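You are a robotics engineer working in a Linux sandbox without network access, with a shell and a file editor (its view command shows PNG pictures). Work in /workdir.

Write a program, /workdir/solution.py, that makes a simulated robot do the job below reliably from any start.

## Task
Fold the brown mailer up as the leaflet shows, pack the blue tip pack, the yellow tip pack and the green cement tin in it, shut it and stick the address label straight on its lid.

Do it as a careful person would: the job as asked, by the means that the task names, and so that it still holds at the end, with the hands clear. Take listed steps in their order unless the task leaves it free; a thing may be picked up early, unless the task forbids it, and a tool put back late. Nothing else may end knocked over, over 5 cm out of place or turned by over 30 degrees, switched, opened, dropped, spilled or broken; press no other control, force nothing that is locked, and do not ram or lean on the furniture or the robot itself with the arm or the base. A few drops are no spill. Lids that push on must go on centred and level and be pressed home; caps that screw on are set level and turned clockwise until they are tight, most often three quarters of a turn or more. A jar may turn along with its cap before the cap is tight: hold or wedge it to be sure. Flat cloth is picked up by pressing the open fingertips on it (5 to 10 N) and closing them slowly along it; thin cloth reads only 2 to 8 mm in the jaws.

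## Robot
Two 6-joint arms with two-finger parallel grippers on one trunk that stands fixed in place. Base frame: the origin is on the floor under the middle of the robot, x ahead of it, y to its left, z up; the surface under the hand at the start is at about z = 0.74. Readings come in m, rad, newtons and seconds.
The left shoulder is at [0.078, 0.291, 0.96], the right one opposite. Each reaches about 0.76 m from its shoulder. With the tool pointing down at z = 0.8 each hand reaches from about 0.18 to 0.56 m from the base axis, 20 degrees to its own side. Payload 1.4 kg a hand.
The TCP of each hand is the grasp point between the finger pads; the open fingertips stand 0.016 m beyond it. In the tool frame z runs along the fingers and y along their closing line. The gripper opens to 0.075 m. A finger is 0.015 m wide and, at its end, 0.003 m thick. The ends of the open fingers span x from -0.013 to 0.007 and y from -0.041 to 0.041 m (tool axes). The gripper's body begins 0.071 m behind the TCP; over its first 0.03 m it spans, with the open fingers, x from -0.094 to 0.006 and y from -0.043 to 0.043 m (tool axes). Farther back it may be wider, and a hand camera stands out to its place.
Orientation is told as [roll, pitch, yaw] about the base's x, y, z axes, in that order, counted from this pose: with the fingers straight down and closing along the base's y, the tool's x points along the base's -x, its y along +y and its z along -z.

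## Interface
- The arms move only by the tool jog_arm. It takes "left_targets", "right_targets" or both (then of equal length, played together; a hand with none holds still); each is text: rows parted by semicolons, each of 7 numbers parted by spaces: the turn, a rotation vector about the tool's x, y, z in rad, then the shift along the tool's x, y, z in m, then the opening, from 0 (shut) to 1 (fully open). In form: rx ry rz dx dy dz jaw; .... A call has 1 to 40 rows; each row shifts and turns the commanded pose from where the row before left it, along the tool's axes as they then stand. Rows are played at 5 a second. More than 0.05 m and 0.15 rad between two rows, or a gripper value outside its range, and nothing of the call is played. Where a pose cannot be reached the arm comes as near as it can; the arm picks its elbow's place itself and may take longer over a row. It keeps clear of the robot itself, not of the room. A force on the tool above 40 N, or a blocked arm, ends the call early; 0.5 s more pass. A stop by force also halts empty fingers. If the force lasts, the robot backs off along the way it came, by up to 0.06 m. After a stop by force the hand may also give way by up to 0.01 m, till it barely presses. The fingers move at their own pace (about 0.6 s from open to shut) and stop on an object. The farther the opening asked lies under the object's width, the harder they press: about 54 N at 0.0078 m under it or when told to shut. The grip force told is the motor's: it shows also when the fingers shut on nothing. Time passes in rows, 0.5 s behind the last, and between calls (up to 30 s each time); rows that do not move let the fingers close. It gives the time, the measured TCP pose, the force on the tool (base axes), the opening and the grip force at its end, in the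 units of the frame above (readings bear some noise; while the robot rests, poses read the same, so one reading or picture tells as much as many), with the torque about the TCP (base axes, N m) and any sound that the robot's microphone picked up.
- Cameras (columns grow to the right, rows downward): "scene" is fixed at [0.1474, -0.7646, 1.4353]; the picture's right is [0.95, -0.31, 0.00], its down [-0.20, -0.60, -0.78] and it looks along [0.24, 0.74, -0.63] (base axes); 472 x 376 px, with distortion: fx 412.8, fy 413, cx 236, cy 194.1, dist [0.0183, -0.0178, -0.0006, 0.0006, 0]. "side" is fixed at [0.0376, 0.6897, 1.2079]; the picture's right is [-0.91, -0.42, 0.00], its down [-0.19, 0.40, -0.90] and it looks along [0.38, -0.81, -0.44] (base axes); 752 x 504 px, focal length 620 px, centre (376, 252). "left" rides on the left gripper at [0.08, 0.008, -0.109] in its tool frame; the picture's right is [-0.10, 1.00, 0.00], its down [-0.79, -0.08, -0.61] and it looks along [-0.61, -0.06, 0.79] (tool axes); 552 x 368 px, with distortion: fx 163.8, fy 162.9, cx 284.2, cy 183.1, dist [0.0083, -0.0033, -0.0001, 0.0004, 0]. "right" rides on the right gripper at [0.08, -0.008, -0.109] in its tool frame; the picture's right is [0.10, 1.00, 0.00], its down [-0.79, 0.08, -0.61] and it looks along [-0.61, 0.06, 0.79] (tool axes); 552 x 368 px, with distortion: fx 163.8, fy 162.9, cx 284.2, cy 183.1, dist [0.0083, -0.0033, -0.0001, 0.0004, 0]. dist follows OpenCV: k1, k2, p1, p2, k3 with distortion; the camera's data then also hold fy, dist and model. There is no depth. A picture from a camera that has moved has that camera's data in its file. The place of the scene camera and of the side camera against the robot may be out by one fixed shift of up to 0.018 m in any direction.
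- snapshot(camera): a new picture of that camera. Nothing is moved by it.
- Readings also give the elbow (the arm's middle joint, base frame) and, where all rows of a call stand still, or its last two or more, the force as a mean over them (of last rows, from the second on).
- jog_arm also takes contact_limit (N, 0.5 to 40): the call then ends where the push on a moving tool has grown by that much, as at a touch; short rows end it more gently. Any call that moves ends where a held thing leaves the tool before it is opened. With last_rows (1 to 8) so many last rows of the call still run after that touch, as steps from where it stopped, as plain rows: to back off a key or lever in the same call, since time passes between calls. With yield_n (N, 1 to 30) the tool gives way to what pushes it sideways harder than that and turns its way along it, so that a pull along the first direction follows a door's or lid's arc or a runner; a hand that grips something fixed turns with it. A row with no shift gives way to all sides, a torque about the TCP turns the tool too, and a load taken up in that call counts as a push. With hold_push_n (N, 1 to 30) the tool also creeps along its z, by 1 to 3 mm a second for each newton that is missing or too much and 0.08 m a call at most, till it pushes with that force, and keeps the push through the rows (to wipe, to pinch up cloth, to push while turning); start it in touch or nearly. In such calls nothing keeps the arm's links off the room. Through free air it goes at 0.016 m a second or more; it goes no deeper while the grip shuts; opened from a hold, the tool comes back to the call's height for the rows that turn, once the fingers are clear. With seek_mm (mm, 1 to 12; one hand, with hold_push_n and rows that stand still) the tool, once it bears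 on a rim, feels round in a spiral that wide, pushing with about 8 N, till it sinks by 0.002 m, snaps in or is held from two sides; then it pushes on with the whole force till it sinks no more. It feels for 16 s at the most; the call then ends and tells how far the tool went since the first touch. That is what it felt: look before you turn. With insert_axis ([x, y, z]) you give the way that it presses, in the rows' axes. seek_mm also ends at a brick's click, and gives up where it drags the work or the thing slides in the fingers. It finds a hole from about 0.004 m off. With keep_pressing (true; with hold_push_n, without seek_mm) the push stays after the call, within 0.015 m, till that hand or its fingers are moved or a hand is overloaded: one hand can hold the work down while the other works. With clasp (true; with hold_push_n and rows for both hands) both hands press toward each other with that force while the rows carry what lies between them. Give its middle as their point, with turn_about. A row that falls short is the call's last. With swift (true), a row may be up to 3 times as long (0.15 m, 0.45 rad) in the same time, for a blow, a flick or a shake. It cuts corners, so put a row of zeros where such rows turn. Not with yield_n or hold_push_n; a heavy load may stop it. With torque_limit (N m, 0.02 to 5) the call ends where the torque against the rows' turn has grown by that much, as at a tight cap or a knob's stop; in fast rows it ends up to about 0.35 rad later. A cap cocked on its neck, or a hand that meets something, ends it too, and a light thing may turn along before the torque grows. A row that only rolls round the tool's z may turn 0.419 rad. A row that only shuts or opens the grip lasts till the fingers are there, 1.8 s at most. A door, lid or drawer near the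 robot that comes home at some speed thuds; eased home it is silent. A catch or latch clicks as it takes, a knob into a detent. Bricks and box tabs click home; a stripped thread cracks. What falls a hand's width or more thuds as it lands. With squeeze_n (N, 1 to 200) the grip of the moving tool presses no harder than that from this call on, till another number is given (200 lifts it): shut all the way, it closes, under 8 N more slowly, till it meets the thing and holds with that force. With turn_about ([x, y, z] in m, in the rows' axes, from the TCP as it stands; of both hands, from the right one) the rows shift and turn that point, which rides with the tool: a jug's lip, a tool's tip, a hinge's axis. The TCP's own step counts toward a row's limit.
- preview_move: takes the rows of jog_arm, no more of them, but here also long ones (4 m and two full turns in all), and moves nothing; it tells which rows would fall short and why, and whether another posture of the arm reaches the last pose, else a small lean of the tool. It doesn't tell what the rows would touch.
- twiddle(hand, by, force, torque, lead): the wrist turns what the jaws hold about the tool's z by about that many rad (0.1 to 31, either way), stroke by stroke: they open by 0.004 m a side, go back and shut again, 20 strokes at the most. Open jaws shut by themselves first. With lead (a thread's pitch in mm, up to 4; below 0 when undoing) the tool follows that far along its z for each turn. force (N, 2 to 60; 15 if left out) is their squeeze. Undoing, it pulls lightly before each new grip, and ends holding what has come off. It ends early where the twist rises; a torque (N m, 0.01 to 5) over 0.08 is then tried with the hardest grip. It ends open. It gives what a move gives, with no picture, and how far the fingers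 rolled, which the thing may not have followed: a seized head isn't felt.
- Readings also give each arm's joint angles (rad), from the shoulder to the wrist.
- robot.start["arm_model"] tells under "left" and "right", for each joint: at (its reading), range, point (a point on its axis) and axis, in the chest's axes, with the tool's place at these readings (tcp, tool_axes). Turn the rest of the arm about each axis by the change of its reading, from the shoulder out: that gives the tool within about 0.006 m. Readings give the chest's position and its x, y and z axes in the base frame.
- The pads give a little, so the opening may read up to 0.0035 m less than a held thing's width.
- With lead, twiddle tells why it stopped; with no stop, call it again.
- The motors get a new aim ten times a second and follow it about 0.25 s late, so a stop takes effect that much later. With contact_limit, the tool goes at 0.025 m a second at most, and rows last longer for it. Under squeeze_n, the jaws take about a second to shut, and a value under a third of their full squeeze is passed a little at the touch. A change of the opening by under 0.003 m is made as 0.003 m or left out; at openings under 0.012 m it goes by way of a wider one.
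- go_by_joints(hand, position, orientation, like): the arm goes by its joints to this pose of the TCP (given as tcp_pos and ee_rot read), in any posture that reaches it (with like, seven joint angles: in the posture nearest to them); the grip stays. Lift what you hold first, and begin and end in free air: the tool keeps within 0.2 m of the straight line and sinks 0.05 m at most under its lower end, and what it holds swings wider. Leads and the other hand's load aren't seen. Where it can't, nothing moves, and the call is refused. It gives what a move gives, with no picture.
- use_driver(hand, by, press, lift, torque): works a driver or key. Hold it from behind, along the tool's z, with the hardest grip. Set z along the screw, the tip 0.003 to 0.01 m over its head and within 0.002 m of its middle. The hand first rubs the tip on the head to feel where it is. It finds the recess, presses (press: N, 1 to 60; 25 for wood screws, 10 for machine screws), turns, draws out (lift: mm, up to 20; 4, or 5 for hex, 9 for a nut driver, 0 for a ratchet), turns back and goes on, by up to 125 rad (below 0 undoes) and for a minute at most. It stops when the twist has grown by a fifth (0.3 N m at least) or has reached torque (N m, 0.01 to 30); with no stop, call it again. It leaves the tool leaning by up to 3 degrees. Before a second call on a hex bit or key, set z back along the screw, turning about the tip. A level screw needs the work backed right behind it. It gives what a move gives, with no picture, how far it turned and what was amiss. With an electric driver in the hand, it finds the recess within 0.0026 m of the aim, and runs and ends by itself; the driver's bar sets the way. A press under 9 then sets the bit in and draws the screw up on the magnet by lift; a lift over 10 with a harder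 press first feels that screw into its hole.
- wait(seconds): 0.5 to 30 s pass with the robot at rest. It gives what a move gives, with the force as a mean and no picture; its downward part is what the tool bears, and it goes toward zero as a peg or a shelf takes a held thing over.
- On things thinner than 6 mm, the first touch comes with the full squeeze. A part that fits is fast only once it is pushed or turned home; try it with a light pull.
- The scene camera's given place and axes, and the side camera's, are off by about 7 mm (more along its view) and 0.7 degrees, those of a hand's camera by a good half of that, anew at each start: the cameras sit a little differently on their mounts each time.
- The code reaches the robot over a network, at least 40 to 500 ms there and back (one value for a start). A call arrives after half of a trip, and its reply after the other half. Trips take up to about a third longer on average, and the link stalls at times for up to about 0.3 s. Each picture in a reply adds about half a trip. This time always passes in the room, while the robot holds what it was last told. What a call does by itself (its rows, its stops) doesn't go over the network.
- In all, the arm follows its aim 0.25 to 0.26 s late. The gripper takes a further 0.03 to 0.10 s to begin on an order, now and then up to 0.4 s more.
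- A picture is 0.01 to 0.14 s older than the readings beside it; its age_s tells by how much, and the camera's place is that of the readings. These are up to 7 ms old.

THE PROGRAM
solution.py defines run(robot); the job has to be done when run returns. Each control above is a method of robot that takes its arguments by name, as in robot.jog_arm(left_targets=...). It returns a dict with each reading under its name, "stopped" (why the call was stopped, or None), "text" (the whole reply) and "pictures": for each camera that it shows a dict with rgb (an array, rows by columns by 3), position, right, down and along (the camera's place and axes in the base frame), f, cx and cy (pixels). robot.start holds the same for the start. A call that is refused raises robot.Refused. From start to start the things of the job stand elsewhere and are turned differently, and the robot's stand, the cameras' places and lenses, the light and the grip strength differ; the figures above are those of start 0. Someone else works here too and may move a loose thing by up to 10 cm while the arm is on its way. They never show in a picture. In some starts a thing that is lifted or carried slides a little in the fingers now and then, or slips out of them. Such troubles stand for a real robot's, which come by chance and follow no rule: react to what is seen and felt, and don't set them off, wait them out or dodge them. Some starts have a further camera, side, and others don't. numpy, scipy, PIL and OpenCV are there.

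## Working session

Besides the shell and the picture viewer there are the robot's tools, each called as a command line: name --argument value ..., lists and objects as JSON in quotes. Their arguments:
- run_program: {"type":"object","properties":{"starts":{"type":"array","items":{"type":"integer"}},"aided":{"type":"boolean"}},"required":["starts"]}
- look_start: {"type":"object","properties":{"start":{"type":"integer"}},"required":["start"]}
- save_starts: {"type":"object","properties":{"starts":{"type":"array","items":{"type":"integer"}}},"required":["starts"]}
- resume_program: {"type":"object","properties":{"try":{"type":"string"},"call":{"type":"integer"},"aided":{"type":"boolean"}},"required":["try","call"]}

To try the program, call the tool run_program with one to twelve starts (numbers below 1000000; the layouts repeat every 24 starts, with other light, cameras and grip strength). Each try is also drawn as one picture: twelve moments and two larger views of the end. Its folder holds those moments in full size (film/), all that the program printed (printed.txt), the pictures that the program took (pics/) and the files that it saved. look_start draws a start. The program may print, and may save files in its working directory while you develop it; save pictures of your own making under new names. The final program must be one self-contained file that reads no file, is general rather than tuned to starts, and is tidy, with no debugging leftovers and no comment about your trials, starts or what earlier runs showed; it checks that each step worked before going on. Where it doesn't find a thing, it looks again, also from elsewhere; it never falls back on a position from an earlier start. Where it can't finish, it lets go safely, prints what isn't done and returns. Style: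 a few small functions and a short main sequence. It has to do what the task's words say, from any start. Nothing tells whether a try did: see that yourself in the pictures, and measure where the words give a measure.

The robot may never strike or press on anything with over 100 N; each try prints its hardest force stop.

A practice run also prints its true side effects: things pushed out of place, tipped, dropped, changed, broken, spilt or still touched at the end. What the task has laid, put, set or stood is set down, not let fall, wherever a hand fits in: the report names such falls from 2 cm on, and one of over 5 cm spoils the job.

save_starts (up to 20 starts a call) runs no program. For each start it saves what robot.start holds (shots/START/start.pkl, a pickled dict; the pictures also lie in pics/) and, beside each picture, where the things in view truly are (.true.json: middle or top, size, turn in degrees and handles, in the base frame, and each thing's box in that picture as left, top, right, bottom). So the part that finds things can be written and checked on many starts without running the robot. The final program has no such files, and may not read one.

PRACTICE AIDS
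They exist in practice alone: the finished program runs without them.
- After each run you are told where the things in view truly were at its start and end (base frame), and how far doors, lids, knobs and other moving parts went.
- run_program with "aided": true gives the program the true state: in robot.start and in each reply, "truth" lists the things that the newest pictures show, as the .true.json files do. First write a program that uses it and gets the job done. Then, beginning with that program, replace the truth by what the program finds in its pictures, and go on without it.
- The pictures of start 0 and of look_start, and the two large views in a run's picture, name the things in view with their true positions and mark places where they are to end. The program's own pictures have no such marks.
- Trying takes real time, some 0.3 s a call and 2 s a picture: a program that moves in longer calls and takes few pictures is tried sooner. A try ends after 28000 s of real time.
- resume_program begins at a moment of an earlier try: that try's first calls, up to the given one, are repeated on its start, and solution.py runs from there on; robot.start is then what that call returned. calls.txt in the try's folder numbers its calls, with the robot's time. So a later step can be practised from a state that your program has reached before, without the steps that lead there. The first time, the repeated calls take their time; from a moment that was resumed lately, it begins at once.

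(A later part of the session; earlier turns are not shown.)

run_program --starts '[54,55,56,57,58,59,60,61,62,63,64,65]' --aided true

```text
start 54: the program ran to its end; ended at 768 s after 496 calls; force stops 0; side effects: none; picture: runs/122_start54/film.png
truly, at the start (base frame, m): brown mailer middle [0.435, -0.05, 0.741], turned -86.0 degrees; blue tip pack middle [0.344, 0.237, 0.749], turned 49.0 degrees; brown mailer inside top [0.439, -0.049, 0.743], turned -86.0 degrees; yellow tip pack middle [0.643, 0.233, 0.749], turned 103.0 degrees; green cement tin middle [0.71, 0.117, 0.748], turned 29.0 degrees; address label middle [0.552, -0.327, 0.815], turned -113.0 degrees; brown mailer right front ear middle [0.353, -0.177, 0.741], turned to -0.0 degrees (shut 90.0, open 0.0); brown mailer left front ear middle [0.335, 0.063, 0.741], turned to -0.0 degrees (shut 90.0, open 0.0); brown mailer front wall middle [0.343, -0.057, 0.741], turned to -0.0 degrees (shut 90.0, open 0.0); brown mailer left wall top middle [0.422, 0.125, 0.741], turned to 0.0 degrees (shut 90.0, open 0.0); brown mailer left inner wall middle [0.419, 0.164, 0.741], turned to 0.0 degrees (shut 90.0, open 0.0); brown mailer left outer wall middle [0.425, 0.085, 0.741], turned to -0.0 degrees (shut 90.0, open 0.0); brown mailer right outer wall middle [0.446, -0.184, 0.741], turned to -0.0 degrees (shut 90.0, open 0.0); brown mailer right wall top middle [0.449, -0.224, 0.741], turned to 0.0 degrees (shut 90.0, open 0.0); brown mailer right inner wall middle [0.452, -0.263, 0.741], turned to 0.0 degrees (shut 90.0, open 0.0); brown mailer left back ear middle [0.517, 0.077, 0.741], turned to 0.0 degrees (shut 90.0, open 0.0)
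truly, at the end (base frame, m): brown mailer middle [0.409, -0.008, 0.741], turned -90.0 degrees; blue tip pack middle [0.41, -0.039, 0.752], turned 0.0 degrees; brown mailer inside top [0.413, -0.008, 0.743], turned -90.0 degrees; yellow tip pack middle [0.643, 0.233, 0.749], turned 103.0 degrees; green cement tin middle [0.71, 0.117, 0.748], turned 29.0 degrees; address label middle [0.552, -0.327, 0.815], turned -113.0 degrees; brown mailer left lid wing middle [0.467, 0.106, 0.869], turned to 0.5 degrees (shut 90.0, open 0.0); brown mailer left wall top middle [0.409, 0.087, 0.815], turned to 83.9 degrees (shut 90.0, open 0.0); brown mailer tuck flap middle [0.47, -0.008, 0.957], turned to 0.0 degrees (shut 90.0, open 0.0); brown mailer left outer wall middle [0.409, 0.09, 0.778], turned to 89.6 degrees (shut 90.0, open 0.0); brown mailer left inner wall middle [0.409, 0.083, 0.779], turned to 95.5 degrees (shut 90.0, open 0.0); brown mailer lid middle [0.468, -0.008, 0.869], turned to -0.2 degrees (shut 90.0, open 0.0); brown mailer right lid wing middle [0.468, -0.122, 0.869], turned to 0.5 degrees (shut 90.0, open 0.0); brown mailer right wall top middle [0.409, -0.103, 0.815], turned to 79.6 degrees (shut 90.0, open 0.0); brown mailer back wall middle [0.466, -0.008, 0.778], turned to 88.9 degrees (shut 90.0, open 0.0); brown mailer right outer wall middle [0.409, -0.107, 0.778], turned to 89.7 degrees (shut 90.0, open 0.0)
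truly, parts that move: brown mailer right front ear turns from 90 (shut) to 0 (open) degrees: -0 at the start, -7.4 to 155.6 on the way, 89.5 at the end; brown mailer left front ear turns from 90 (shut) to 0 (open) degrees: -0 at the start, -6.4 to 156.4 on the way, 89.5 at the end; brown mailer front wall turns from 90 (shut) to 0 (open) degrees: -0 at the start, -0 to 138.5 on the way, 89 at the end; brown mailer left wall top turns from 90 (shut) to 0 (open) degrees: 0 at the start, -1.4 to 84.9 on the way, 83.9 at the end; brown mailer left inner wall turns from 90 (shut) to 0 (open) degrees: 0 at the start, 0 to 138.5 on the way, 95.5 at the end; brown mailer left outer wall turns from 90 (shut) to 0 (open) degrees: -0 at the start, -0 to 90.5 on the way, 89.6 at the end; brown mailer right outer wall turns from 90 (shut) to 0 (open) degrees: -0 at the start, -0 to 90.5 on the way, 89.7 at the end; brown mailer right wall top turns from 90 (shut) to 0 (open) degrees: 0 at the start, -3.5 to 80.7 on the way, 79.6 at the end
Trying again, as the blue tip pack is not in the mailer.
Trying again, as the blue tip pack is not to be seen.
Trying again, as the blue tip pack is not to be seen.
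Trying again, as the blue tip pack is not to be seen.
FAILED at stage 14 the blue tip pack is not to be seen

start 55: the program ran to its end; ended at 867 s after 560 calls; force stops 4, the hardest at 40 N; side effects: none; picture: runs/122_start55/film.png
truly, at the start (base frame, m): brown mailer middle [0.448, -0.046, 0.741], turned -83.0 degrees; blue tip pack middle [0.739, 0.276, 0.749], turned 151.0 degrees; brown mailer inside top [0.452, -0.046, 0.743], turned -83.0 degrees; yellow tip pack middle [0.545, 0.288, 0.749], turned -36.0 degrees; green cement tin middle [0.619, 0.181, 0.748], turned 79.0 degrees; address label middle [0.617, -0.38, 0.815], turned -65.0 degrees; white dye bottle middle [0.435, -0.58, 0.782], turned -90.0 degrees; brown mailer left inner wall middle [0.42, 0.166, 0.741], turned to 0.0 degrees (shut 90.0, open 0.0); brown mailer left wall top middle [0.425, 0.127, 0.741], turned to 0.0 degrees (shut 90.0, open 0.0); brown mailer left outer wall middle [0.431, 0.087, 0.741], turned to -0.0 degrees (shut 90.0, open 0.0); brown mailer left front ear middle [0.342, 0.061, 0.741], turned to -0.0 degrees (shut 90.0, open 0.0); brown polish tin middle [0.435, -0.67, 0.757], turned 90.0 degrees; dauber brush middle [0.545, -0.58, 0.778], turned 90.0 degrees; brown mailer left back ear middle [0.523, 0.085, 0.741], turned to 0.0 degrees (shut 90.0, open 0.0); black polish lid middle [0.545, -0.67, 0.747], turned 90.0 degrees; black polish tin middle [0.435, -0.76, 0.757], turned 90.0 degrees
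truly, at the end (base frame, m): brown mailer middle [0.405, -0.006, 0.741], turned -87.0 degrees; blue tip pack middle [0.739, 0.276, 0.749], turned 151.0 degrees; brown mailer inside top [0.408, -0.006, 0.743], turned -87.0 degrees; yellow tip pack middle [0.41, -0.037, 0.752], turned 4.0 degrees; green cement tin middle [0.401, 0.029, 0.752], turned 79.0 degrees; address label middle [0.617, -0.38, 0.815], turned -65.0 degrees; brown mailer right lid wing middle [0.47, -0.117, 0.869], turned to 0.4 degrees (shut 90.0, open 0.0); brown mailer right wall top middle [0.41, -0.101, 0.814], turned to 92.1 degrees (shut 90.0, open 0.0); brown mailer left lid wing middle [0.456, 0.111, 0.869], turned to 0.3 degrees (shut 90.0, open 0.0); brown mailer right outer wall middle [0.41, -0.105, 0.778], turned to 89.6 degrees (shut 90.0, open 0.0); brown mailer right inner wall middle [0.41, -0.098, 0.778], turned to 87.3 degrees (shut 90.0, open 0.0); brown mailer right back ear middle [0.442, -0.099, 0.777], turned to 89.5 degrees (shut 90.0, open 0.0); brown mailer left outer wall middle [0.399, 0.092, 0.778], turned to 89.6 degrees (shut 90.0, open 0.0); brown mailer left inner wall middle [0.399, 0.085, 0.778], turned to 87.5 degrees (shut 90.0, open 0.0); brown mailer left wall top middle [0.399, 0.089, 0.814], turned to 91.9 degrees (shut 90.0, open 0.0); brown mailer tuck flap middle [0.466, -0.003, 0.957], turned to 0.0 degrees (shut 90.0, open 0.0)
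truly, parts that move: brown mailer left inner wall turns from 90 (shut) to 0 (open) degrees: 0 at the start, 0 to 136.1 on the way, 87.5 at the end; brown mailer left wall top turns from 90 (shut) to 0 (open) degrees: 0 at the start, -1.3 to 94.8 on the way, 91.9 at the end; brown mailer left outer wall turns from 90 (shut) to 0 (open) degrees: -0 at the start, -0 to 90.5 on the way, 89.6 at the end; brown mailer left front ear turns from 90 (shut) to 0 (open) degrees: -0 at the start, -5.4 to 155.4 on the way, 89.5 at the end; brown mailer left back ear turns from 90 (shut) to 0 (open) degrees: 0 at the start, 0 to 172 on the way, 89.5 at the end; brown mailer right front ear turns from 90 (shut) to 0 (open) degrees: -0 at the start, -6.3 to 157 on the way, 89.5 at the end; brown mailer right inner wall turns from 90 (shut) to 0 (open) degrees: 0 at the start, 0 to 135.5 on the way, 87.3 at the end; brown mailer right wall top turns from 90 (shut) to 0 (open) degrees: 0 at the start, -2.2 to 94.9 on the way, 92.1 at the end
Trying again, as a move was cut short: stopped in row 13 (left hand): the force on the tool passed its limit at 40 N (the readings are from after the stop); the commanded pose is now the measured one.
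Trying again, as a move was cut short: stopped in row 13 (left hand): the force on the tool passed its limit at 40 N (the readings are from after the stop); the commanded pose is now the measured one.
Trying again, as there is no room to grip the blue tip pack.
Trying again, as a move was cut short: stopped in row 13 (left hand): the force on the tool passed its limit at 40 N (the readings are from after the stop); the commanded pose is now the measured one.
FAILED at stage 16 a move was cut short: stopped in row 13 (left hand): the force on the tool passed its limit at 40 N (the readings are from after the stop); the commanded pose is now the measured one

start 56: the program ran to its end; ended at 870 s after 553 calls; force stops 0; side effects: none; picture: runs/122_start56/film.png
truly, at the start (base frame, m): brown mailer middle [0.428, -0.095, 0.741], turned -111.0 degrees; blue tip pack middle [0.388, 0.217, 0.749], turned -152.0 degrees; brown mailer inside top [0.432, -0.097, 0.743], turned -111.0 degrees; yellow tip pack middle [0.558, 0.196, 0.749], turned -163.0 degrees; green cement tin middle [0.684, 0.136, 0.748], turned -163.0 degrees; address label middle [0.476, -0.367, 0.815], turned -121.0 degrees; brown mailer right front ear middle [0.3, -0.176, 0.741], turned to -0.0 degrees (shut 90.0, open 0.0); brown mailer front wall middle [0.342, -0.063, 0.741], turned to 0.0 degrees (shut 90.0, open 0.0); brown mailer right outer wall middle [0.381, -0.222, 0.741], turned to -0.0 degrees (shut 90.0, open 0.0); brown mailer right wall top middle [0.367, -0.259, 0.741], turned to 0.0 degrees (shut 90.0, open 0.0); brown mailer right inner wall middle [0.353, -0.296, 0.741], turned to 0.0 degrees (shut 90.0, open 0.0); brown mailer right back ear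 middle [0.472, -0.24, 0.741], turned to 0.0 degrees (shut 90.0, open 0.0); brown mailer back wall middle [0.516, -0.128, 0.741], turned to -0.0 degrees (shut 90.0, open 0.0); brown mailer left front ear middle [0.385, 0.049, 0.741], turned to -0.0 degrees (shut 90.0, open 0.0); brown mailer left outer wall middle [0.476, 0.031, 0.741], turned to -0.0 degrees (shut 90.0, open 0.0); label feeder middle [0.498, -0.381, 0.777], turned -121.0 degrees
truly, at the end (base frame, m): brown mailer middle [0.395, -0.003, 0.741], turned -90.0 degrees; blue tip pack middle [0.399, -0.035, 0.752], turned 179.0 degrees; brown mailer inside top [0.399, -0.003, 0.743], turned -90.0 degrees; yellow tip pack middle [0.579, 0.171, 0.749], turned -151.0 degrees; green cement tin middle [0.684, 0.136, 0.748], turned -163.0 degrees; address label middle [0.476, -0.367, 0.815], turned -121.0 degrees; brown mailer left lid wing middle [0.451, 0.111, 0.869], turned to 1.4 degrees (shut 90.0, open 0.0); brown mailer left wall top middle [0.396, 0.092, 0.814], turned to 91.8 degrees (shut 90.0, open 0.0); brown mailer tuck flap middle [0.449, -0.004, 0.957], turned to -0.0 degrees (shut 90.0, open 0.0); brown mailer lid middle [0.451, -0.004, 0.869], turned to 0.7 degrees (shut 90.0, open 0.0); brown mailer left outer wall middle [0.396, 0.095, 0.778], turned to 89.6 degrees (shut 90.0, open 0.0); brown mailer left back ear middle [0.427, 0.092, 0.777], turned to 89.5 degrees (shut 90.0, open 0.0); brown mailer left inner wall middle [0.396, 0.088, 0.778], turned to 87.6 degrees (shut 90.0, open 0.0); brown mailer left front ear middle [0.364, 0.092, 0.777], turned to 89.5 degrees (shut 90.0, open 0.0); brown mailer right lid wing middle [0.449, -0.118, 0.869], turned to 0.5 degrees (shut 90.0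, open 0.0); brown mailer right wall top middle [0.394, -0.098, 0.814], turned to 90.5 degrees (shut 90.0, open 0.0)
truly, parts that move: brown mailer right front ear turns from 90 (shut) to 0 (open) degrees: -0 at the start, -9 to 156.4 on the way, 89.5 at the end; brown mailer front wall turns from 90 (shut) to 0 (open) degrees: 0 at the start, 0 to 139.4 on the way, 89.4 at the end; brown mailer right outer wall turns from 90 (shut) to 0 (open) degrees: -0 at the start, -0.2 to 90.4 on the way, 89.6 at the end; brown mailer right wall top turns from 90 (shut) to 0 (open) degrees: 0 at the start, -3.6 to 94.9 on the way, 90.5 at the end; brown mailer right inner wall turns from 90 (shut) to 0 (open) degrees: 0 at the start, 0 to 137.9 on the way, 88.9 at the end; brown mailer right back ear turns from 90 (shut) to 0 (open) degrees: 0 at the start, 0 to 172 on the way, 89.5 at the end; brown mailer back wall turns from 90 (shut) to 0 (open) degrees: -0 at the start, -0.1 to 90.2 on the way, 90.2 at the end; brown mailer left front ear turns from 90 (shut) to 0 (open) degrees: -0 at the start, -7.7 to 157.4 on the way, 89.5 at the end
Trying again, as the mailer has moved.
Trying again, as the blue tip pack is not in the mailer.
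Trying again, as the blue tip pack is not to be seen.
Trying again, as the blue tip pack is not to be seen.
FAILED at stage 14 the blue tip pack is not to be seen

start 57: the program ran to its end; ended at 808 s after 526 calls; force stops 0; side effects: none; picture: runs/122_start57/film.png
truly, at the start (base frame, m): brown mailer middle [0.449, -0.139, 0.741], turned -83.0 degrees; blue tip pack middle [0.392, 0.171, 0.749], turned 68.0 degrees; brown mailer inside top [0.453, -0.139, 0.743], turned -83.0 degrees; yellow tip pack middle [0.672, 0.168, 0.749], turned 11.0 degrees; green cement tin middle [0.545, 0.124, 0.748], turned -38.0 degrees; address label middle [0.582, -0.43, 0.815], turned -115.0 degrees; brown mailer right front ear middle [0.374, -0.27, 0.741], turned to -0.0 degrees (shut 90.0, open 0.0); brown mailer front wall middle [0.358, -0.151, 0.741], turned to -0.0 degrees (shut 90.0, open 0.0); brown mailer right outer wall middle [0.467, -0.273, 0.741], turned to -0.0 degrees (shut 90.0, open 0.0); brown mailer right wall top middle [0.472, -0.313, 0.741], turned to 0.0 degrees (shut 90.0, open 0.0); brown mailer left front ear middle [0.343, -0.031, 0.741], turned to -0.0 degrees (shut 90.0, open 0.0); brown mailer right inner wall middle [0.476, -0.351, 0.741], turned to 0.0 degrees (shut 90.0, open 0.0); brown mailer right back ear middle [0.556, -0.247, 0.741], turned to 0.0 degrees (shut 90.0, open 0.0); brown mailer back wall middle [0.542, -0.127, 0.741], turned to -0.0 degrees (shut 90.0, open 0.0); brown mailer left outer wall middle [0.432, -0.005, 0.741], turned to -0.0 degrees (shut 90.0, open 0.0); brown mailer left wall top middle [0.427, 0.034, 0.741], turned to 0.0 degrees (shut 90.0, open 0.0)
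truly, at the end (base frame, m): brown mailer middle [0.412, 0.0, 0.741], turned -92.0 degrees; blue tip pack middle [0.411, -0.032, 0.752], turned 178.0 degrees; brown mailer inside top [0.416, 0.0, 0.743], turned -92.0 degrees; yellow tip pack middle [0.672, 0.168, 0.749], turned 11.0 degrees; green cement tin middle [0.545, 0.124, 0.748], turned -38.0 degrees; address label middle [0.582, -0.43, 0.815], turned -115.0 degrees; brown mailer left lid wing middle [0.474, 0.112, 0.869], turned to 0.6 degrees (shut 90.0, open 0.0); brown mailer left wall top middle [0.415, 0.095, 0.814], turned to 92.6 degrees (shut 90.0, open 0.0); brown mailer tuck flap middle [0.472, -0.002, 0.957], turned to -0.0 degrees (shut 90.0, open 0.0); brown mailer left outer wall middle [0.415, 0.098, 0.778], turned to 89.6 degrees (shut 90.0, open 0.0); brown mailer lid middle [0.471, -0.002, 0.869], turned to -0.1 degrees (shut 90.0, open 0.0); brown mailer left back ear middle [0.447, 0.094, 0.777], turned to 89.5 degrees (shut 90.0, open 0.0); brown mailer left inner wall middle [0.415, 0.091, 0.778], turned to 86.8 degrees (shut 90.0, open 0.0); brown mailer left front ear middle [0.383, 0.096, 0.777], turned to 89.5 degrees (shut 90.0, open 0.0); brown mailer right lid wing middle [0.467, -0.116, 0.869], turned to 0.8 degrees (shut 90.0, open 0.0); brown mailer right wall top middle [0.409, -0.095, 0.814], turned to 91.3 degrees (shut 90.0, open 0.0)
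truly, parts that move: brown mailer right front ear turns from 90 (shut) to 0 (open) degrees: -0 at the start, -7.7 to 156.4 on the way, 89.5 at the end; brown mailer front wall turns from 90 (shut) to 0 (open) degrees: -0 at the start, -0 to 138.4 on the way, 89.2 at the end; brown mailer right outer wall turns from 90 (shut) to 0 (open) degrees: -0 at the start, -0 to 90.4 on the way, 89.6 at the end; brown mailer right wall top turns from 90 (shut) to 0 (open) degrees: 0 at the start, -3.4 to 94.9 on the way, 91.3 at the end; brown mailer left front ear turns from 90 (shut) to 0 (open) degrees: -0 at the start, -6.1 to 157.2 on the way, 89.5 at the end; brown mailer right inner wall turns from 90 (shut) to 0 (open) degrees: 0 at the start, 0 to 137.5 on the way, 88.2 at the end; brown mailer right back ear turns from 90 (shut) to 0 (open) degrees: 0 at the start, 0 to 172 on the way, 89.5 at the end; brown mailer back wall turns from 90 (shut) to 0 (open) degrees: -0 at the start, -0 to 89.2 on the way, 89.2 at the end
Trying again, as the blue tip pack is not in the mailer.
Trying again, as the blue tip pack is not to be seen.
Trying again, as the blue tip pack is not to be seen.
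Trying again, as the blue tip pack is not to be seen.
FAILED at stage 14 the blue tip pack is not to be seen

start 58: the program ran to its end; ended at 773 s after 481 calls; force stops 0; side effects: none; picture: runs/122_start58/film.png
truly, at the start (base frame, m): brown mailer middle [0.342, -0.008, 0.741], turned -79.0 degrees; blue tip pack middle [0.401, 0.282, 0.749], turned 167.0 degrees; brown mailer inside top [0.346, -0.007, 0.743], turned -79.0 degrees; yellow tip pack middle [0.511, 0.315, 0.749], turned 66.0 degrees; green cement tin middle [0.618, 0.267, 0.748], turned -80.0 degrees; address label middle [0.554, -0.278, 0.815], turned -105.0 degrees; brown mailer front wall middle [0.251, -0.025, 0.741], turned to -0.0 degrees (shut 90.0, open 0.0); brown mailer right front ear middle [0.274, -0.143, 0.741], turned to -0.0 degrees (shut 90.0, open 0.0); brown mailer left inner wall middle [0.303, 0.203, 0.741], turned to 0.0 degrees (shut 90.0, open 0.0); brown mailer left wall top middle [0.31, 0.164, 0.741], turned to 0.0 degrees (shut 90.0, open 0.0); brown mailer right outer wall middle [0.367, -0.141, 0.741], turned to -0.0 degrees (shut 90.0, open 0.0); brown mailer left outer wall middle [0.318, 0.125, 0.741], turned to -0.0 degrees (shut 90.0, open 0.0); brown mailer right wall top middle [0.374, -0.18, 0.741], turned to 0.0 degrees (shut 90.0, open 0.0); brown mailer left front ear middle [0.23, 0.093, 0.741], turned to -0.0 degrees (shut 90.0, open 0.0); brown mailer left back ear middle [0.41, 0.127, 0.741], turned to 0.0 degrees (shut 90.0, open 0.0); brown mailer right inner wall middle [0.382, -0.218, 0.741], turned to 0.0 degrees (shut 90.0, open 0.0)
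truly, at the end (base frame, m): brown mailer middle [0.397, -0.018, 0.741], turned -90.0 degrees; blue tip pack middle [0.396, -0.051, 0.752], turned -180.0 degrees; brown mailer inside top [0.401, -0.018, 0.743], turned -90.0 degrees; yellow tip pack middle [0.511, 0.315, 0.749], turned 66.0 degrees; green cement tin middle [0.618, 0.267, 0.748], turned -80.0 degrees; address label middle [0.554, -0.278, 0.815], turned -105.0 degrees; brown mailer front wall middle [0.34, -0.018, 0.778], turned to 89.0 degrees (shut 90.0, open 0.0); brown mailer left wall top middle [0.397, 0.077, 0.814], turned to 91.9 degrees (shut 90.0, open 0.0); brown mailer left inner wall middle [0.397, 0.073, 0.778], turned to 87.5 degrees (shut 90.0, open 0.0); brown mailer left outer wall middle [0.397, 0.081, 0.778], turned to 89.6 degrees (shut 90.0, open 0.0); brown mailer right wall top middle [0.397, -0.113, 0.814], turned to 92.0 degrees (shut 90.0, open 0.0); brown mailer left back ear middle [0.429, 0.077, 0.777], turned to 89.5 degrees (shut 90.0, open 0.0); brown mailer right inner wall middle [0.397, -0.109, 0.778], turned to 87.5 degrees (shut 90.0, open 0.0); brown mailer right outer wall middle [0.397, -0.117, 0.778], turned to 89.6 degrees (shut 90.0, open 0.0); brown mailer lid middle [0.456, -0.018, 0.869], turned to -0.2 degrees (shut 90.0, open 0.0); brown mailer back wall middle [0.454, -0.018, 0.778], turned to 89.0 degrees (shut 90.0, open 0.0)
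truly, parts that move: brown mailer front wall turns from 90 (shut) to 0 (open) degrees: -0 at the start, -0 to 139.6 on the way, 89 at the end; brown mailer right front ear turns from 90 (shut) to 0 (open) degrees: -0 at the start, -9.5 to 156.4 on the way, 89.5 at the end; brown mailer left inner wall turns from 90 (shut) to 0 (open) degrees: 0 at the start, 0 to 135.3 on the way, 87.5 at the end; brown mailer left wall top turns from 90 (shut) to 0 (open) degrees: 0 at the start, -1.2 to 94.6 on the way, 91.9 at the end; brown mailer right outer wall turns from 90 (shut) to 0 (open) degrees: -0 at the start, -0 to 90.5 on the way, 89.6 at the end; brown mailer left outer wall turns from 90 (shut) to 0 (open) degrees: -0 at the start, -0 to 90.4 on the way, 89.6 at the end; brown mailer right wall top turns from 90 (shut) to 0 (open) degrees: 0 at the start, -3.4 to 94.9 on the way, 92 at the end; brown mailer left front ear turns from 90 (shut) to 0 (open) degrees: -0 at the start, -8.4 to 156.3 on the way, 89.5 at the end
Trying again, as the blue tip pack is not in the mailer.
Trying again, as a move was cut short: out of reach.
Trying again, as a move was cut short: out of reach.
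Trying again, as a move was cut short: out of reach.
FAILED at stage 14 a move was cut short: out of reach

start 59: the program ran to its end; ended at 784 s after 498 calls; force stops 0; side effects: none; picture: runs/122_start59/film.png
truly, at the start (base frame, m): brown mailer middle [0.421, -0.001, 0.741], turned -98.0 degrees; blue tip pack middle [0.369, 0.274, 0.749], turned -116.0 degrees; brown mailer inside top [0.425, -0.002, 0.743], turned -98.0 degrees; yellow tip pack middle [0.552, 0.285, 0.749], turned 166.0 degrees; green cement tin middle [0.632, 0.183, 0.748], turned 66.0 degrees; address label middle [0.54, -0.367, 0.815], turned -99.0 degrees; brown mailer left front ear middle [0.347, 0.131, 0.741], turned to -0.0 degrees (shut 90.0, open 0.0); brown mailer left inner wall middle [0.45, 0.211, 0.741], turned to 0.0 degrees (shut 90.0, open 0.0); brown mailer left wall top middle [0.445, 0.172, 0.741], turned to 0.0 degrees (shut 90.0, open 0.0); brown mailer left outer wall middle [0.439, 0.133, 0.741], turned to -0.0 degrees (shut 90.0, open 0.0); white dye bottle middle [0.385, -0.58, 0.782], turned -90.0 degrees; brown mailer front wall middle [0.329, 0.012, 0.741], turned to -0.0 degrees (shut 90.0, open 0.0); brown mailer left back ear middle [0.528, 0.105, 0.741], turned to 0.0 degrees (shut 90.0, open 0.0); dauber brush middle [0.495, -0.58, 0.778], turned 90.0 degrees; brown polish tin middle [0.385, -0.67, 0.757], turned 90.0 degrees; brown mailer right inner wall middle [0.391, -0.213, 0.741], turned to 0.0 degrees (shut 90.0, open 0.0)
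truly, at the end (base frame, m): brown mailer middle [0.408, -0.007, 0.741], turned -88.0 degrees; blue tip pack middle [0.405, -0.037, 0.752], turned -178.0 degrees; brown mailer inside top [0.412, -0.007, 0.743], turned -88.0 degrees; yellow tip pack middle [0.552, 0.285, 0.749], turned 166.0 degrees; green cement tin middle [0.632, 0.183, 0.748], turned 66.0 degrees; address label middle [0.54, -0.367, 0.815], turned -99.0 degrees; brown mailer front wall middle [0.351, -0.009, 0.778], turned to 89.0 degrees (shut 90.0, open 0.0); brown mailer left front ear middle [0.373, 0.087, 0.777], turned to 89.5 degrees (shut 90.0, open 0.0); brown mailer left wall top middle [0.405, 0.088, 0.814], turned to 92.1 degrees (shut 90.0, open 0.0); brown mailer left inner wall middle [0.405, 0.084, 0.778], turned to 87.4 degrees (shut 90.0, open 0.0); brown mailer left outer wall middle [0.405, 0.092, 0.778], turned to 89.6 degrees (shut 90.0, open 0.0); brown mailer left back ear middle [0.437, 0.089, 0.777], turned to 89.5 degrees (shut 90.0, open 0.0); brown mailer right wall top middle [0.412, -0.102, 0.814], turned to 92.3 degrees (shut 90.0, open 0.0); brown mailer left lid wing middle [0.463, 0.109, 0.869], turned to 0.4 degrees (shut 90.0, open 0.0); brown mailer right inner wall middle [0.412, -0.098, 0.778], turned to 87.1 degrees (shut 90.0, open 0.0); brown mailer lid middle [0.467, -0.005, 0.869], turned to -0.2 degrees (shut 90.0, open 0.0)
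truly, parts that move: brown mailer left front ear turns from 90 (shut) to 0 (open) degrees: -0 at the start, -5.5 to 156.6 on the way, 89.5 at the end; brown mailer left inner wall turns from 90 (shut) to 0 (open) degrees: 0 at the start, 0 to 136.3 on the way, 87.4 at the end; brown mailer left wall top turns from 90 (shut) to 0 (open) degrees: 0 at the start, -1.3 to 94.9 on the way, 92.1 at the end; brown mailer left outer wall turns from 90 (shut) to 0 (open) degrees: -0 at the start, -0.1 to 90.5 on the way, 89.6 at the end; brown mailer front wall turns from 90 (shut) to 0 (open) degrees: -0 at the start, -0 to 138 on the way, 89 at the end; brown mailer left back ear turns from 90 (shut) to 0 (open) degrees: 0 at the start, 0 to 172 on the way, 89.5 at the end; brown mailer right inner wall turns from 90 (shut) to 0 (open) degrees: 0 at the start, 0 to 139.5 on the way, 87.1 at the end; brown mailer right wall top turns from 90 (shut) to 0 (open) degrees: 0 at the start, -3.4 to 94.9 on the way, 92.3 at the end
Trying again, as the blue tip pack is not in the mailer.
Trying again, as a move was cut short: out of reach.
Trying again, as a move was cut short: out of reach.
Trying again, as a move was cut short: out of reach.
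FAILED at stage 14 a move was cut short: out of reach

start 60: the program ran to its end; ended at 993 s after 588 calls; force stops 0; side effects: none; picture: runs/122_start60/film.png
truly, at the start (base frame, m): brown mailer middle [0.434, -0.084, 0.741], turned -81.0 degrees; blue tip pack middle [0.406, 0.233, 0.749], turned 107.0 degrees; brown mailer inside top [0.437, -0.083, 0.743], turned -81.0 degrees; yellow tip pack middle [0.589, 0.238, 0.749], turned 104.0 degrees; green cement tin middle [0.498, 0.234, 0.748], turned -135.0 degrees; address label middle [0.57, -0.384, 0.815], turned -115.0 degrees; brown mailer right front ear middle [0.362, -0.217, 0.741], turned to -0.0 degrees (shut 90.0, open 0.0); brown mailer front wall middle [0.342, -0.098, 0.741], turned to -0.0 degrees (shut 90.0, open 0.0); brown mailer right outer wall middle [0.455, -0.217, 0.741], turned to -0.0 degrees (shut 90.0, open 0.0); brown mailer right wall top middle [0.461, -0.257, 0.741], turned to 0.0 degrees (shut 90.0, open 0.0); brown mailer right inner wall middle [0.467, -0.295, 0.741], turned to 0.0 degrees (shut 90.0, open 0.0); brown mailer right back ear middle [0.543, -0.188, 0.741], turned to 0.0 degrees (shut 90.0, open 0.0); brown mailer back wall middle [0.526, -0.069, 0.741], turned to -0.0 degrees (shut 90.0, open 0.0); brown mailer left front ear middle [0.324, 0.02, 0.741], turned to -0.0 degrees (shut 90.0, open 0.0); brown mailer left outer wall middle [0.412, 0.049, 0.741], turned to -0.0 degrees (shut 90.0, open 0.0); brown mailer left back ear middle [0.505, 0.049, 0.741], turned to 0.0 degrees (shut 90.0, open 0.0)
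truly, at the end (base frame, m): address label middle [0.57, -0.384, 0.815], turned -115.0 degrees; brown mailer right wall top middle [0.405, -0.119, 0.814], turned to 91.9 degrees (shut 90.0, open 0.0); brown mailer right outer wall middle [0.405, -0.122, 0.778], turned to 89.6 degrees (shut 90.0, open 0.0); brown mailer left wall top middle [0.39, 0.071, 0.814], turned to 91.8 degrees (shut 90.0, open 0.0); brown mailer right lid wing middle [0.406, -0.111, 0.785], turned to 89.2 degrees (shut 90.0, open 0.0); brown mailer right inner wall middle [0.405, -0.115, 0.778], turned to 87.5 degrees (shut 90.0, open 0.0); brown mailer left outer wall middle [0.39, 0.074, 0.778], turned to 89.6 degrees (shut 90.0, open 0.0); brown mailer left lid wing middle [0.393, 0.063, 0.785], turned to 89.2 degrees (shut 90.0, open 0.0); brown mailer left inner wall middle [0.39, 0.067, 0.778], turned to 87.6 degrees (shut 90.0, open 0.0); brown mailer lid middle [0.398, -0.024, 0.812], turned to 91.4 degrees (shut 90.0, open 0.0); brown mailer front wall middle [0.341, -0.028, 0.778], turned to 89.3 degrees (shut 90.0, open 0.0); label feeder middle [0.594, -0.395, 0.777], turned -115.0 degrees; brown mailer back wall middle [0.453, -0.02, 0.778], turned to 91.0 degrees (shut 90.0, open 0.0); white dye bottle middle [0.385, -0.63, 0.782], turned -90.0 degrees; dauber brush middle [0.495, -0.63, 0.778], turned 90.0 degrees
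truly, parts that move: brown mailer right front ear turns from 90 (shut) to 0 (open) degrees: -0 at the start, -5.7 to 157.2 on the way, 89.5 at the end; brown mailer front wall turns from 90 (shut) to 0 (open) degrees: -0 at the start, -0 to 137.7 on the way, 89.3 at the end; brown mailer right outer wall turns from 90 (shut) to 0 (open) degrees: -0 at the start, -0 to 90.5 on the way, 89.6 at the end; brown mailer right wall top turns from 90 (shut) to 0 (open) degrees: 0 at the start, 0 to 94.9 on the way, 91.9 at the end; brown mailer right inner wall turns from 90 (shut) to 0 (open) degrees: 0 at the start, 0 to 133.8 on the way, 87.5 at the end; brown mailer right back ear turns from 90 (shut) to 0 (open) degrees: 0 at the start, 0 to 172 on the way, 89.5 at the end; brown mailer back wall turns from 90 (shut) to 0 (open) degrees: -0 at the start, -0.1 to 91.1 on the way, 91 at the end; brown mailer left front ear turns from 90 (shut) to 0 (open) degrees: -0 at the start, -5 to 156.9 on the way, 89.5 at the end
Trying again, as a move was cut short: stopped in row 2 (right hand): the arm was blocked (hand on something outside); the commanded pose is now the measured one.
Trying again, as the lid has not stayed shut.
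Trying again, as the left hand cannot reach.
Trying again, as the left hand cannot reach.
FAILED at stage 18 the left hand cannot reach

start 61: the program ran to its end; ended at 868 s after 503 calls; force stops 0; side effects: none; picture: runs/122_start61/film.png
truly, at the start (base frame, m): brown mailer middle [0.393, -0.047, 0.741], turned -57.0 degrees; blue tip pack middle [0.483, 0.269, 0.749], turned 6.0 degrees; brown mailer inside top [0.396, -0.045, 0.743], turned -57.0 degrees; yellow tip pack middle [0.682, 0.187, 0.749], turned -80.0 degrees; green cement tin middle [0.599, 0.243, 0.748], turned -159.0 degrees; address label middle [0.545, -0.369, 0.815], turned -109.0 degrees; brown mailer front wall middle [0.315, -0.098, 0.741], turned to -0.0 degrees (shut 90.0, open 0.0); brown mailer left front ear middle [0.25, 0.004, 0.741], turned to -0.0 degrees (shut 90.0, open 0.0); brown mailer right front ear middle [0.382, -0.198, 0.741], turned to -0.0 degrees (shut 90.0, open 0.0); brown mailer left outer wall middle [0.319, 0.066, 0.741], turned to -0.0 degrees (shut 90.0, open 0.0); brown mailer left wall top middle [0.297, 0.1, 0.741], turned to 0.0 degrees (shut 90.0, open 0.0); brown mailer right outer wall middle [0.467, -0.16, 0.741], turned to -0.0 degrees (shut 90.0, open 0.0); brown mailer left inner wall middle [0.276, 0.132, 0.741], turned to 0.0 degrees (shut 90.0, open 0.0); brown mailer back wall middle [0.471, 0.004, 0.741], turned to -0.0 degrees (shut 90.0, open 0.0); brown mailer right wall top middle [0.489, -0.193, 0.741], turned to 0.0 degrees (shut 90.0, open 0.0); brown mailer left back ear middle [0.404, 0.104, 0.741], turned to 0.0 degrees (shut 90.0, open 0.0)
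truly, at the end (base frame, m): brown mailer middle [0.402, -0.008, 0.741], turned -90.0 degrees; blue tip pack middle [0.403, -0.04, 0.752], turned 0.0 degrees; brown mailer inside top [0.406, -0.008, 0.743], turned -90.0 degrees; yellow tip pack middle [0.682, 0.187, 0.749], turned -80.0 degrees; green cement tin middle [0.599, 0.243, 0.748], turned -159.0 degrees; address label middle [0.545, -0.369, 0.815], turned -109.0 degrees; brown mailer right lid wing middle [0.461, -0.122, 0.869], turned to 0.6 degrees (shut 90.0, open 0.0); brown mailer right wall top middle [0.402, -0.103, 0.814], turned to 91.5 degrees (shut 90.0, open 0.0); brown mailer right outer wall middle [0.402, -0.106, 0.778], turned to 89.6 degrees (shut 90.0, open 0.0); brown mailer tuck flap middle [0.462, -0.007, 0.957], turned to -0.0 degrees (shut 90.0, open 0.0); label feeder middle [0.569, -0.377, 0.777], turned -109.0 degrees; white dye bottle middle [0.335, -0.58, 0.782], turned -90.0 degrees; brown mailer lid middle [0.46, -0.007, 0.869], turned to -0.0 degrees (shut 90.0, open 0.0); brown mailer front wall middle [0.345, -0.008, 0.778], turned to 89.0 degrees (shut 90.0, open 0.0); dauber brush middle [0.445, -0.58, 0.778], turned 90.0 degrees; brown mailer back wall middle [0.459, -0.007, 0.778], turned to 89.0 degrees (shut 90.0, open 0.0)
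truly, parts that move: brown mailer front wall turns from 90 (shut) to 0 (open) degrees: -0 at the start, -0 to 137.9 on the way, 89 at the end; brown mailer left front ear turns from 90 (shut) to 0 (open) degrees: -0 at the start, -5.3 to 156.4 on the way, 89.5 at the end; brown mailer right front ear turns from 90 (shut) to 0 (open) degrees: -0 at the start, -6.1 to 157 on the way, 89.5 at the end; brown mailer left outer wall turns from 90 (shut) to 0 (open) degrees: -0 at the start, -0 to 90.4 on the way, 89.6 at the end; brown mailer left wall top turns from 90 (shut) to 0 (open) degrees: 0 at the start, -0.9 to 94.9 on the way, 91.8 at the end; brown mailer right outer wall turns from 90 (shut) to 0 (open) degrees: -0 at the start, -0 to 92.2 on the way, 89.6 at the end; brown mailer left inner wall turns from 90 (shut) to 0 (open) degrees: 0 at the start, 0 to 138.7 on the way, 87.7 at the end; brown mailer back wall turns from 90 (shut) to 0 (open) degrees: -0 at the start, -0 to 89 on the way, 89 at the end
Trying again, as the blue tip pack is not in the mailer.
Trying again, as the blue tip pack is not to be seen.
Trying again, as the blue tip pack is not to be seen.
Trying again, as the blue tip pack is not to be seen.
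FAILED at stage 14 the blue tip pack is not to be seen

start 62: the program ran to its end; ended at 1093 s after 596 calls; force stops 4, the hardest at 40 N; side effects: none; picture: runs/122_start62/film.png
truly, at the start (base frame, m): brown mailer middle [0.392, 0.033, 0.741], turned -65.0 degrees; blue tip pack middle [0.456, 0.353, 0.749], turned 115.0 degrees; brown mailer inside top [0.396, 0.035, 0.743], turned -65.0 degrees; yellow tip pack middle [0.653, 0.332, 0.749], turned -21.0 degrees; green cement tin middle [0.76, 0.339, 0.748], turned -170.0 degrees; address label middle [0.599, -0.198, 0.815], turned -81.0 degrees; white dye bottle middle [0.385, -0.48, 0.782], turned -90.0 degrees; brown mailer left inner wall middle [0.303, 0.228, 0.741], turned to 0.0 degrees (shut 90.0, open 0.0); brown mailer left wall top middle [0.319, 0.192, 0.741], turned to 0.0 degrees (shut 90.0, open 0.0); brown mailer left outer wall middle [0.336, 0.156, 0.741], turned to -0.0 degrees (shut 90.0, open 0.0); brown polish tin middle [0.385, -0.57, 0.757], turned 90.0 degrees; brown mailer left back ear middle [0.425, 0.181, 0.741], turned to 0.0 degrees (shut 90.0, open 0.0); dauber brush middle [0.495, -0.48, 0.778], turned 90.0 degrees; brown mailer left lid wing middle [0.512, 0.214, 0.741], turned to 0.0 degrees (shut 90.0, open 0.0); brown mailer left front ear middle [0.259, 0.105, 0.741], turned to -0.0 degrees (shut 90.0, open 0.0); black polish lid middle [0.495, -0.57, 0.747], turned 90.0 degrees
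truly, at the end (base frame, m): brown mailer middle [0.405, -0.002, 0.741], turned -88.0 degrees; blue tip pack middle [0.407, -0.034, 0.752], turned -177.0 degrees; brown mailer inside top [0.409, -0.002, 0.743], turned -88.0 degrees; yellow tip pack middle [0.404, 0.035, 0.752], turned 2.0 degrees; green cement tin middle [0.76, 0.339, 0.749], turned -170.0 degrees; address label middle [0.599, -0.198, 0.815], turned -81.0 degrees; brown mailer right lid wing middle [0.467, -0.114, 0.869], turned to 0.7 degrees (shut 90.0, open 0.0); white dye bottle middle [0.385, -0.48, 0.782], turned -90.0 degrees; brown mailer right wall top middle [0.408, -0.097, 0.814], turned to 92.0 degrees (shut 90.0, open 0.0); brown mailer right outer wall middle [0.409, -0.101, 0.778], turned to 89.6 degrees (shut 90.0, open 0.0); brown mailer right inner wall middle [0.408, -0.093, 0.778], turned to 87.5 degrees (shut 90.0, open 0.0); dauber brush middle [0.495, -0.48, 0.778], turned 90.0 degrees; mailer leaflet middle [0.872, 0.021, 0.873], turned -93.0 degrees; brown mailer tuck flap middle [0.464, 0.0, 0.957], turned to 0.0 degrees (shut 90.0, open 0.0); brown mailer left lid wing middle [0.458, 0.114, 0.869], turned to 0.5 degrees (shut 90.0, open 0.0); brown polish tin middle [0.385, -0.57, 0.757], turned 90.0 degrees
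truly, parts that move: brown mailer left inner wall turns from 90 (shut) to 0 (open) degrees: 0 at the start, 0 to 138.3 on the way, 88.7 at the end; brown mailer left wall top turns from 90 (shut) to 0 (open) degrees: 0 at the start, -1.6 to 94.9 on the way, 90.7 at the end; brown mailer left outer wall turns from 90 (shut) to 0 (open) degrees: -0 at the start, -0 to 90.4 on the way, 89.6 at the end; brown mailer left back ear turns from 90 (shut) to 0 (open) degrees: 0 at the start, 0 to 172 on the way, 89.5 at the end; brown mailer left lid wing turns from 90 (shut) to 0 (open) degrees: 0 at the start, 0 to 0.6 on the way, 0.5 at the end; brown mailer left front ear turns from 90 (shut) to 0 (open) degrees: -0 at the start, -5.1 to 155.9 on the way, 89.5 at the end; brown mailer right front ear turns from 90 (shut) to 0 (open) degrees: -0 at the start, -5.9 to 156.8 on the way, 89.5 at the end; brown mailer right inner wall turns from 90 (shut) to 0 (open) degrees: 0 at the start, 0 to 138.9 on the way, 87.5 at the end
Trying again, as a move was cut short: stopped in row 12 (left hand): the force on the tool passed its limit at 40 N (the readings are from after the stop); the commanded pose is now the measured one.
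Trying again, as a move was cut short: stopped in row 12 (left hand): the force on the tool passed its limit at 40 N (the readings are from after the stop); the commanded pose is now the measured one.
Trying again, as a move was cut short: stopped in row 12 (left hand): the force on the tool passed its limit at 40 N (the readings are from after the stop); the commanded pose is now the measured one.
Trying again, as there is no room to grip the green cement tin.
FAILED at stage 16 a move was cut short: stopped in row 11 (left hand): the force on the tool passed its limit at 40 N (the readings are from after the stop); the commanded pose is now the measured one

start 63: the program ran to its end; ended at 751 s after 509 calls; force stops 0; side effects: none; picture: runs/122_start63/film.png
truly, at the start (base frame, m): brown mailer middle [0.41, -0.035, 0.741], turned -73.0 degrees; blue tip pack middle [0.408, 0.296, 0.749], turned 3.0 degrees; brown mailer inside top [0.414, -0.034, 0.743], turned -73.0 degrees; yellow tip pack middle [0.469, 0.226, 0.749], turned -2.0 degrees; green cement tin middle [0.578, 0.285, 0.748], turned -112.0 degrees; address label middle [0.278, -0.305, 0.815], turned -68.0 degrees; brown mailer left inner wall middle [0.348, 0.169, 0.741], turned to 0.0 degrees (shut 90.0, open 0.0); brown mailer left wall top middle [0.359, 0.132, 0.741], turned to 0.0 degrees (shut 90.0, open 0.0); brown mailer left outer wall middle [0.371, 0.094, 0.741], turned to -0.0 degrees (shut 90.0, open 0.0); brown mailer front wall middle [0.321, -0.062, 0.741], turned to 0.0 degrees (shut 90.0, open 0.0); brown mailer left back ear middle [0.463, 0.106, 0.741], turned to 0.0 degrees (shut 90.0, open 0.0); brown mailer left front ear middle [0.287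, 0.053, 0.741], turned to -0.0 degrees (shut 90.0, open 0.0); brown mailer right front ear middle [0.357, -0.177, 0.741], turned to -0.0 degrees (shut 90.0, open 0.0); label feeder middle [0.302, -0.296, 0.777], turned -68.0 degrees; brown mailer left lid wing middle [0.553, 0.127, 0.741], turned to 0.0 degrees (shut 90.0, open 0.0); brown mailer right outer wall middle [0.449, -0.165, 0.741], turned to -0.0 degrees (shut 90.0, open 0.0)
truly, at the end (base frame, m): brown mailer middle [0.4, -0.01, 0.741], turned -88.0 degrees; blue tip pack middle [0.403, -0.041, 0.752], turned 2.0 degrees; brown mailer inside top [0.404, -0.01, 0.743], turned -88.0 degrees; yellow tip pack middle [0.469, 0.226, 0.749], turned -2.0 degrees; green cement tin middle [0.578, 0.285, 0.748], turned -112.0 degrees; address label middle [0.278, -0.305, 0.815], turned -68.0 degrees; brown mailer left lid wing middle [0.455, 0.106, 0.869], turned to 0.0 degrees (shut 90.0, open 0.0); brown mailer tuck flap middle [0.46, -0.008, 0.957], turned to -0.0 degrees (shut 90.0, open 0.0); brown mailer left wall top middle [0.397, 0.085, 0.814], turned to 92.2 degrees (shut 90.0, open 0.0); label feeder middle [0.302, -0.296, 0.777], turned -68.0 degrees; brown mailer lid middle [0.459, -0.008, 0.869], turned to -0.1 degrees (shut 90.0, open 0.0); brown mailer left outer wall middle [0.397, 0.089, 0.778], turned to 89.6 degrees (shut 90.0, open 0.0); brown mailer left inner wall middle [0.397, 0.081, 0.778], turned to 87.2 degrees (shut 90.0, open 0.0); brown mailer right lid wing middle [0.462, -0.122, 0.869], turned to 0.0 degrees (shut 90.0, open 0.0); brown mailer right wall top middle [0.403, -0.105, 0.814], turned to 92.3 degrees (shut 90.0, open 0.0); brown mailer back wall middle [0.457, -0.008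, 0.778], turned to 89.1 degrees (shut 90.0, open 0.0)
truly, parts that move: brown mailer left inner wall turns from 90 (shut) to 0 (open) degrees: 0 at the start, 0 to 138 on the way, 87.2 at the end; brown mailer left wall top turns from 90 (shut) to 0 (open) degrees: 0 at the start, -1.5 to 94.9 on the way, 92.2 at the end; brown mailer left outer wall turns from 90 (shut) to 0 (open) degrees: -0 at the start, -0 to 90.4 on the way, 89.6 at the end; brown mailer front wall turns from 90 (shut) to 0 (open) degrees: 0 at the start, 0 to 138.7 on the way, 89 at the end; brown mailer left back ear turns from 90 (shut) to 0 (open) degrees: 0 at the start, 0 to 172 on the way, 89.5 at the end; brown mailer left front ear turns from 90 (shut) to 0 (open) degrees: -0 at the start, -6.3 to 157.3 on the way, 89.5 at the end; brown mailer right front ear turns from 90 (shut) to 0 (open) degrees: -0 at the start, -7.5 to 156.6 on the way, 89.5 at the end; brown mailer left lid wing turns from 90 (shut) to 0 (open) degrees: 0 at the start, 0 to 0.1 on the way, 0 at the end
Trying again, as the blue tip pack is not in the mailer.
Trying again, as the blue tip pack is not to be seen.
Trying again, as the blue tip pack is not to be seen.
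Trying again, as the blue tip pack is not to be seen.
FAILED at stage 14 the blue tip pack is not to be seen

start 64: the program ran to its end; ended at 831 s after 524 calls; force stops 0; side effects: none; picture: runs/122_start64/film.png
truly, at the start (base frame, m): brown mailer middle [0.345, 0.038, 0.741], turned -104.0 degrees; blue tip pack middle [0.487, 0.39, 0.749], turned 175.0 degrees; brown mailer inside top [0.349, 0.037, 0.743], turned -104.0 degrees; yellow tip pack middle [0.533, 0.248, 0.749], turned 47.0 degrees; green cement tin middle [0.645, 0.288, 0.748], turned 135.0 degrees; address label middle [0.391, -0.273, 0.815], turned -78.0 degrees; brown mailer right front ear middle [0.227, -0.056, 0.741], turned to -0.0 degrees (shut 90.0, open 0.0); brown mailer right outer wall middle [0.312, -0.093, 0.741], turned to -0.0 degrees (shut 90.0, open 0.0); brown mailer right wall top middle [0.302, -0.131, 0.741], turned to 0.0 degrees (shut 90.0, open 0.0); brown mailer front wall middle [0.255, 0.061, 0.741], turned to -0.0 degrees (shut 90.0, open 0.0); brown mailer right inner wall middle [0.292, -0.169, 0.741], turned to 0.0 degrees (shut 90.0, open 0.0); brown mailer right back ear middle [0.404, -0.101, 0.741], turned to 0.0 degrees (shut 90.0, open 0.0); brown mailer back wall middle [0.435, 0.015, 0.741], turned to -0.0 degrees (shut 90.0, open 0.0); brown mailer left front ear middle [0.286, 0.177, 0.741], turned to -0.0 degrees (shut 90.0, open 0.0); brown mailer left outer wall middle [0.378, 0.169, 0.741], turned to -0.0 degrees (shut 90.0, open 0.0); brown mailer right lid wing middle [0.495, -0.118, 0.741], turned to 0.0 degrees (shut 90.0, open 0.0)
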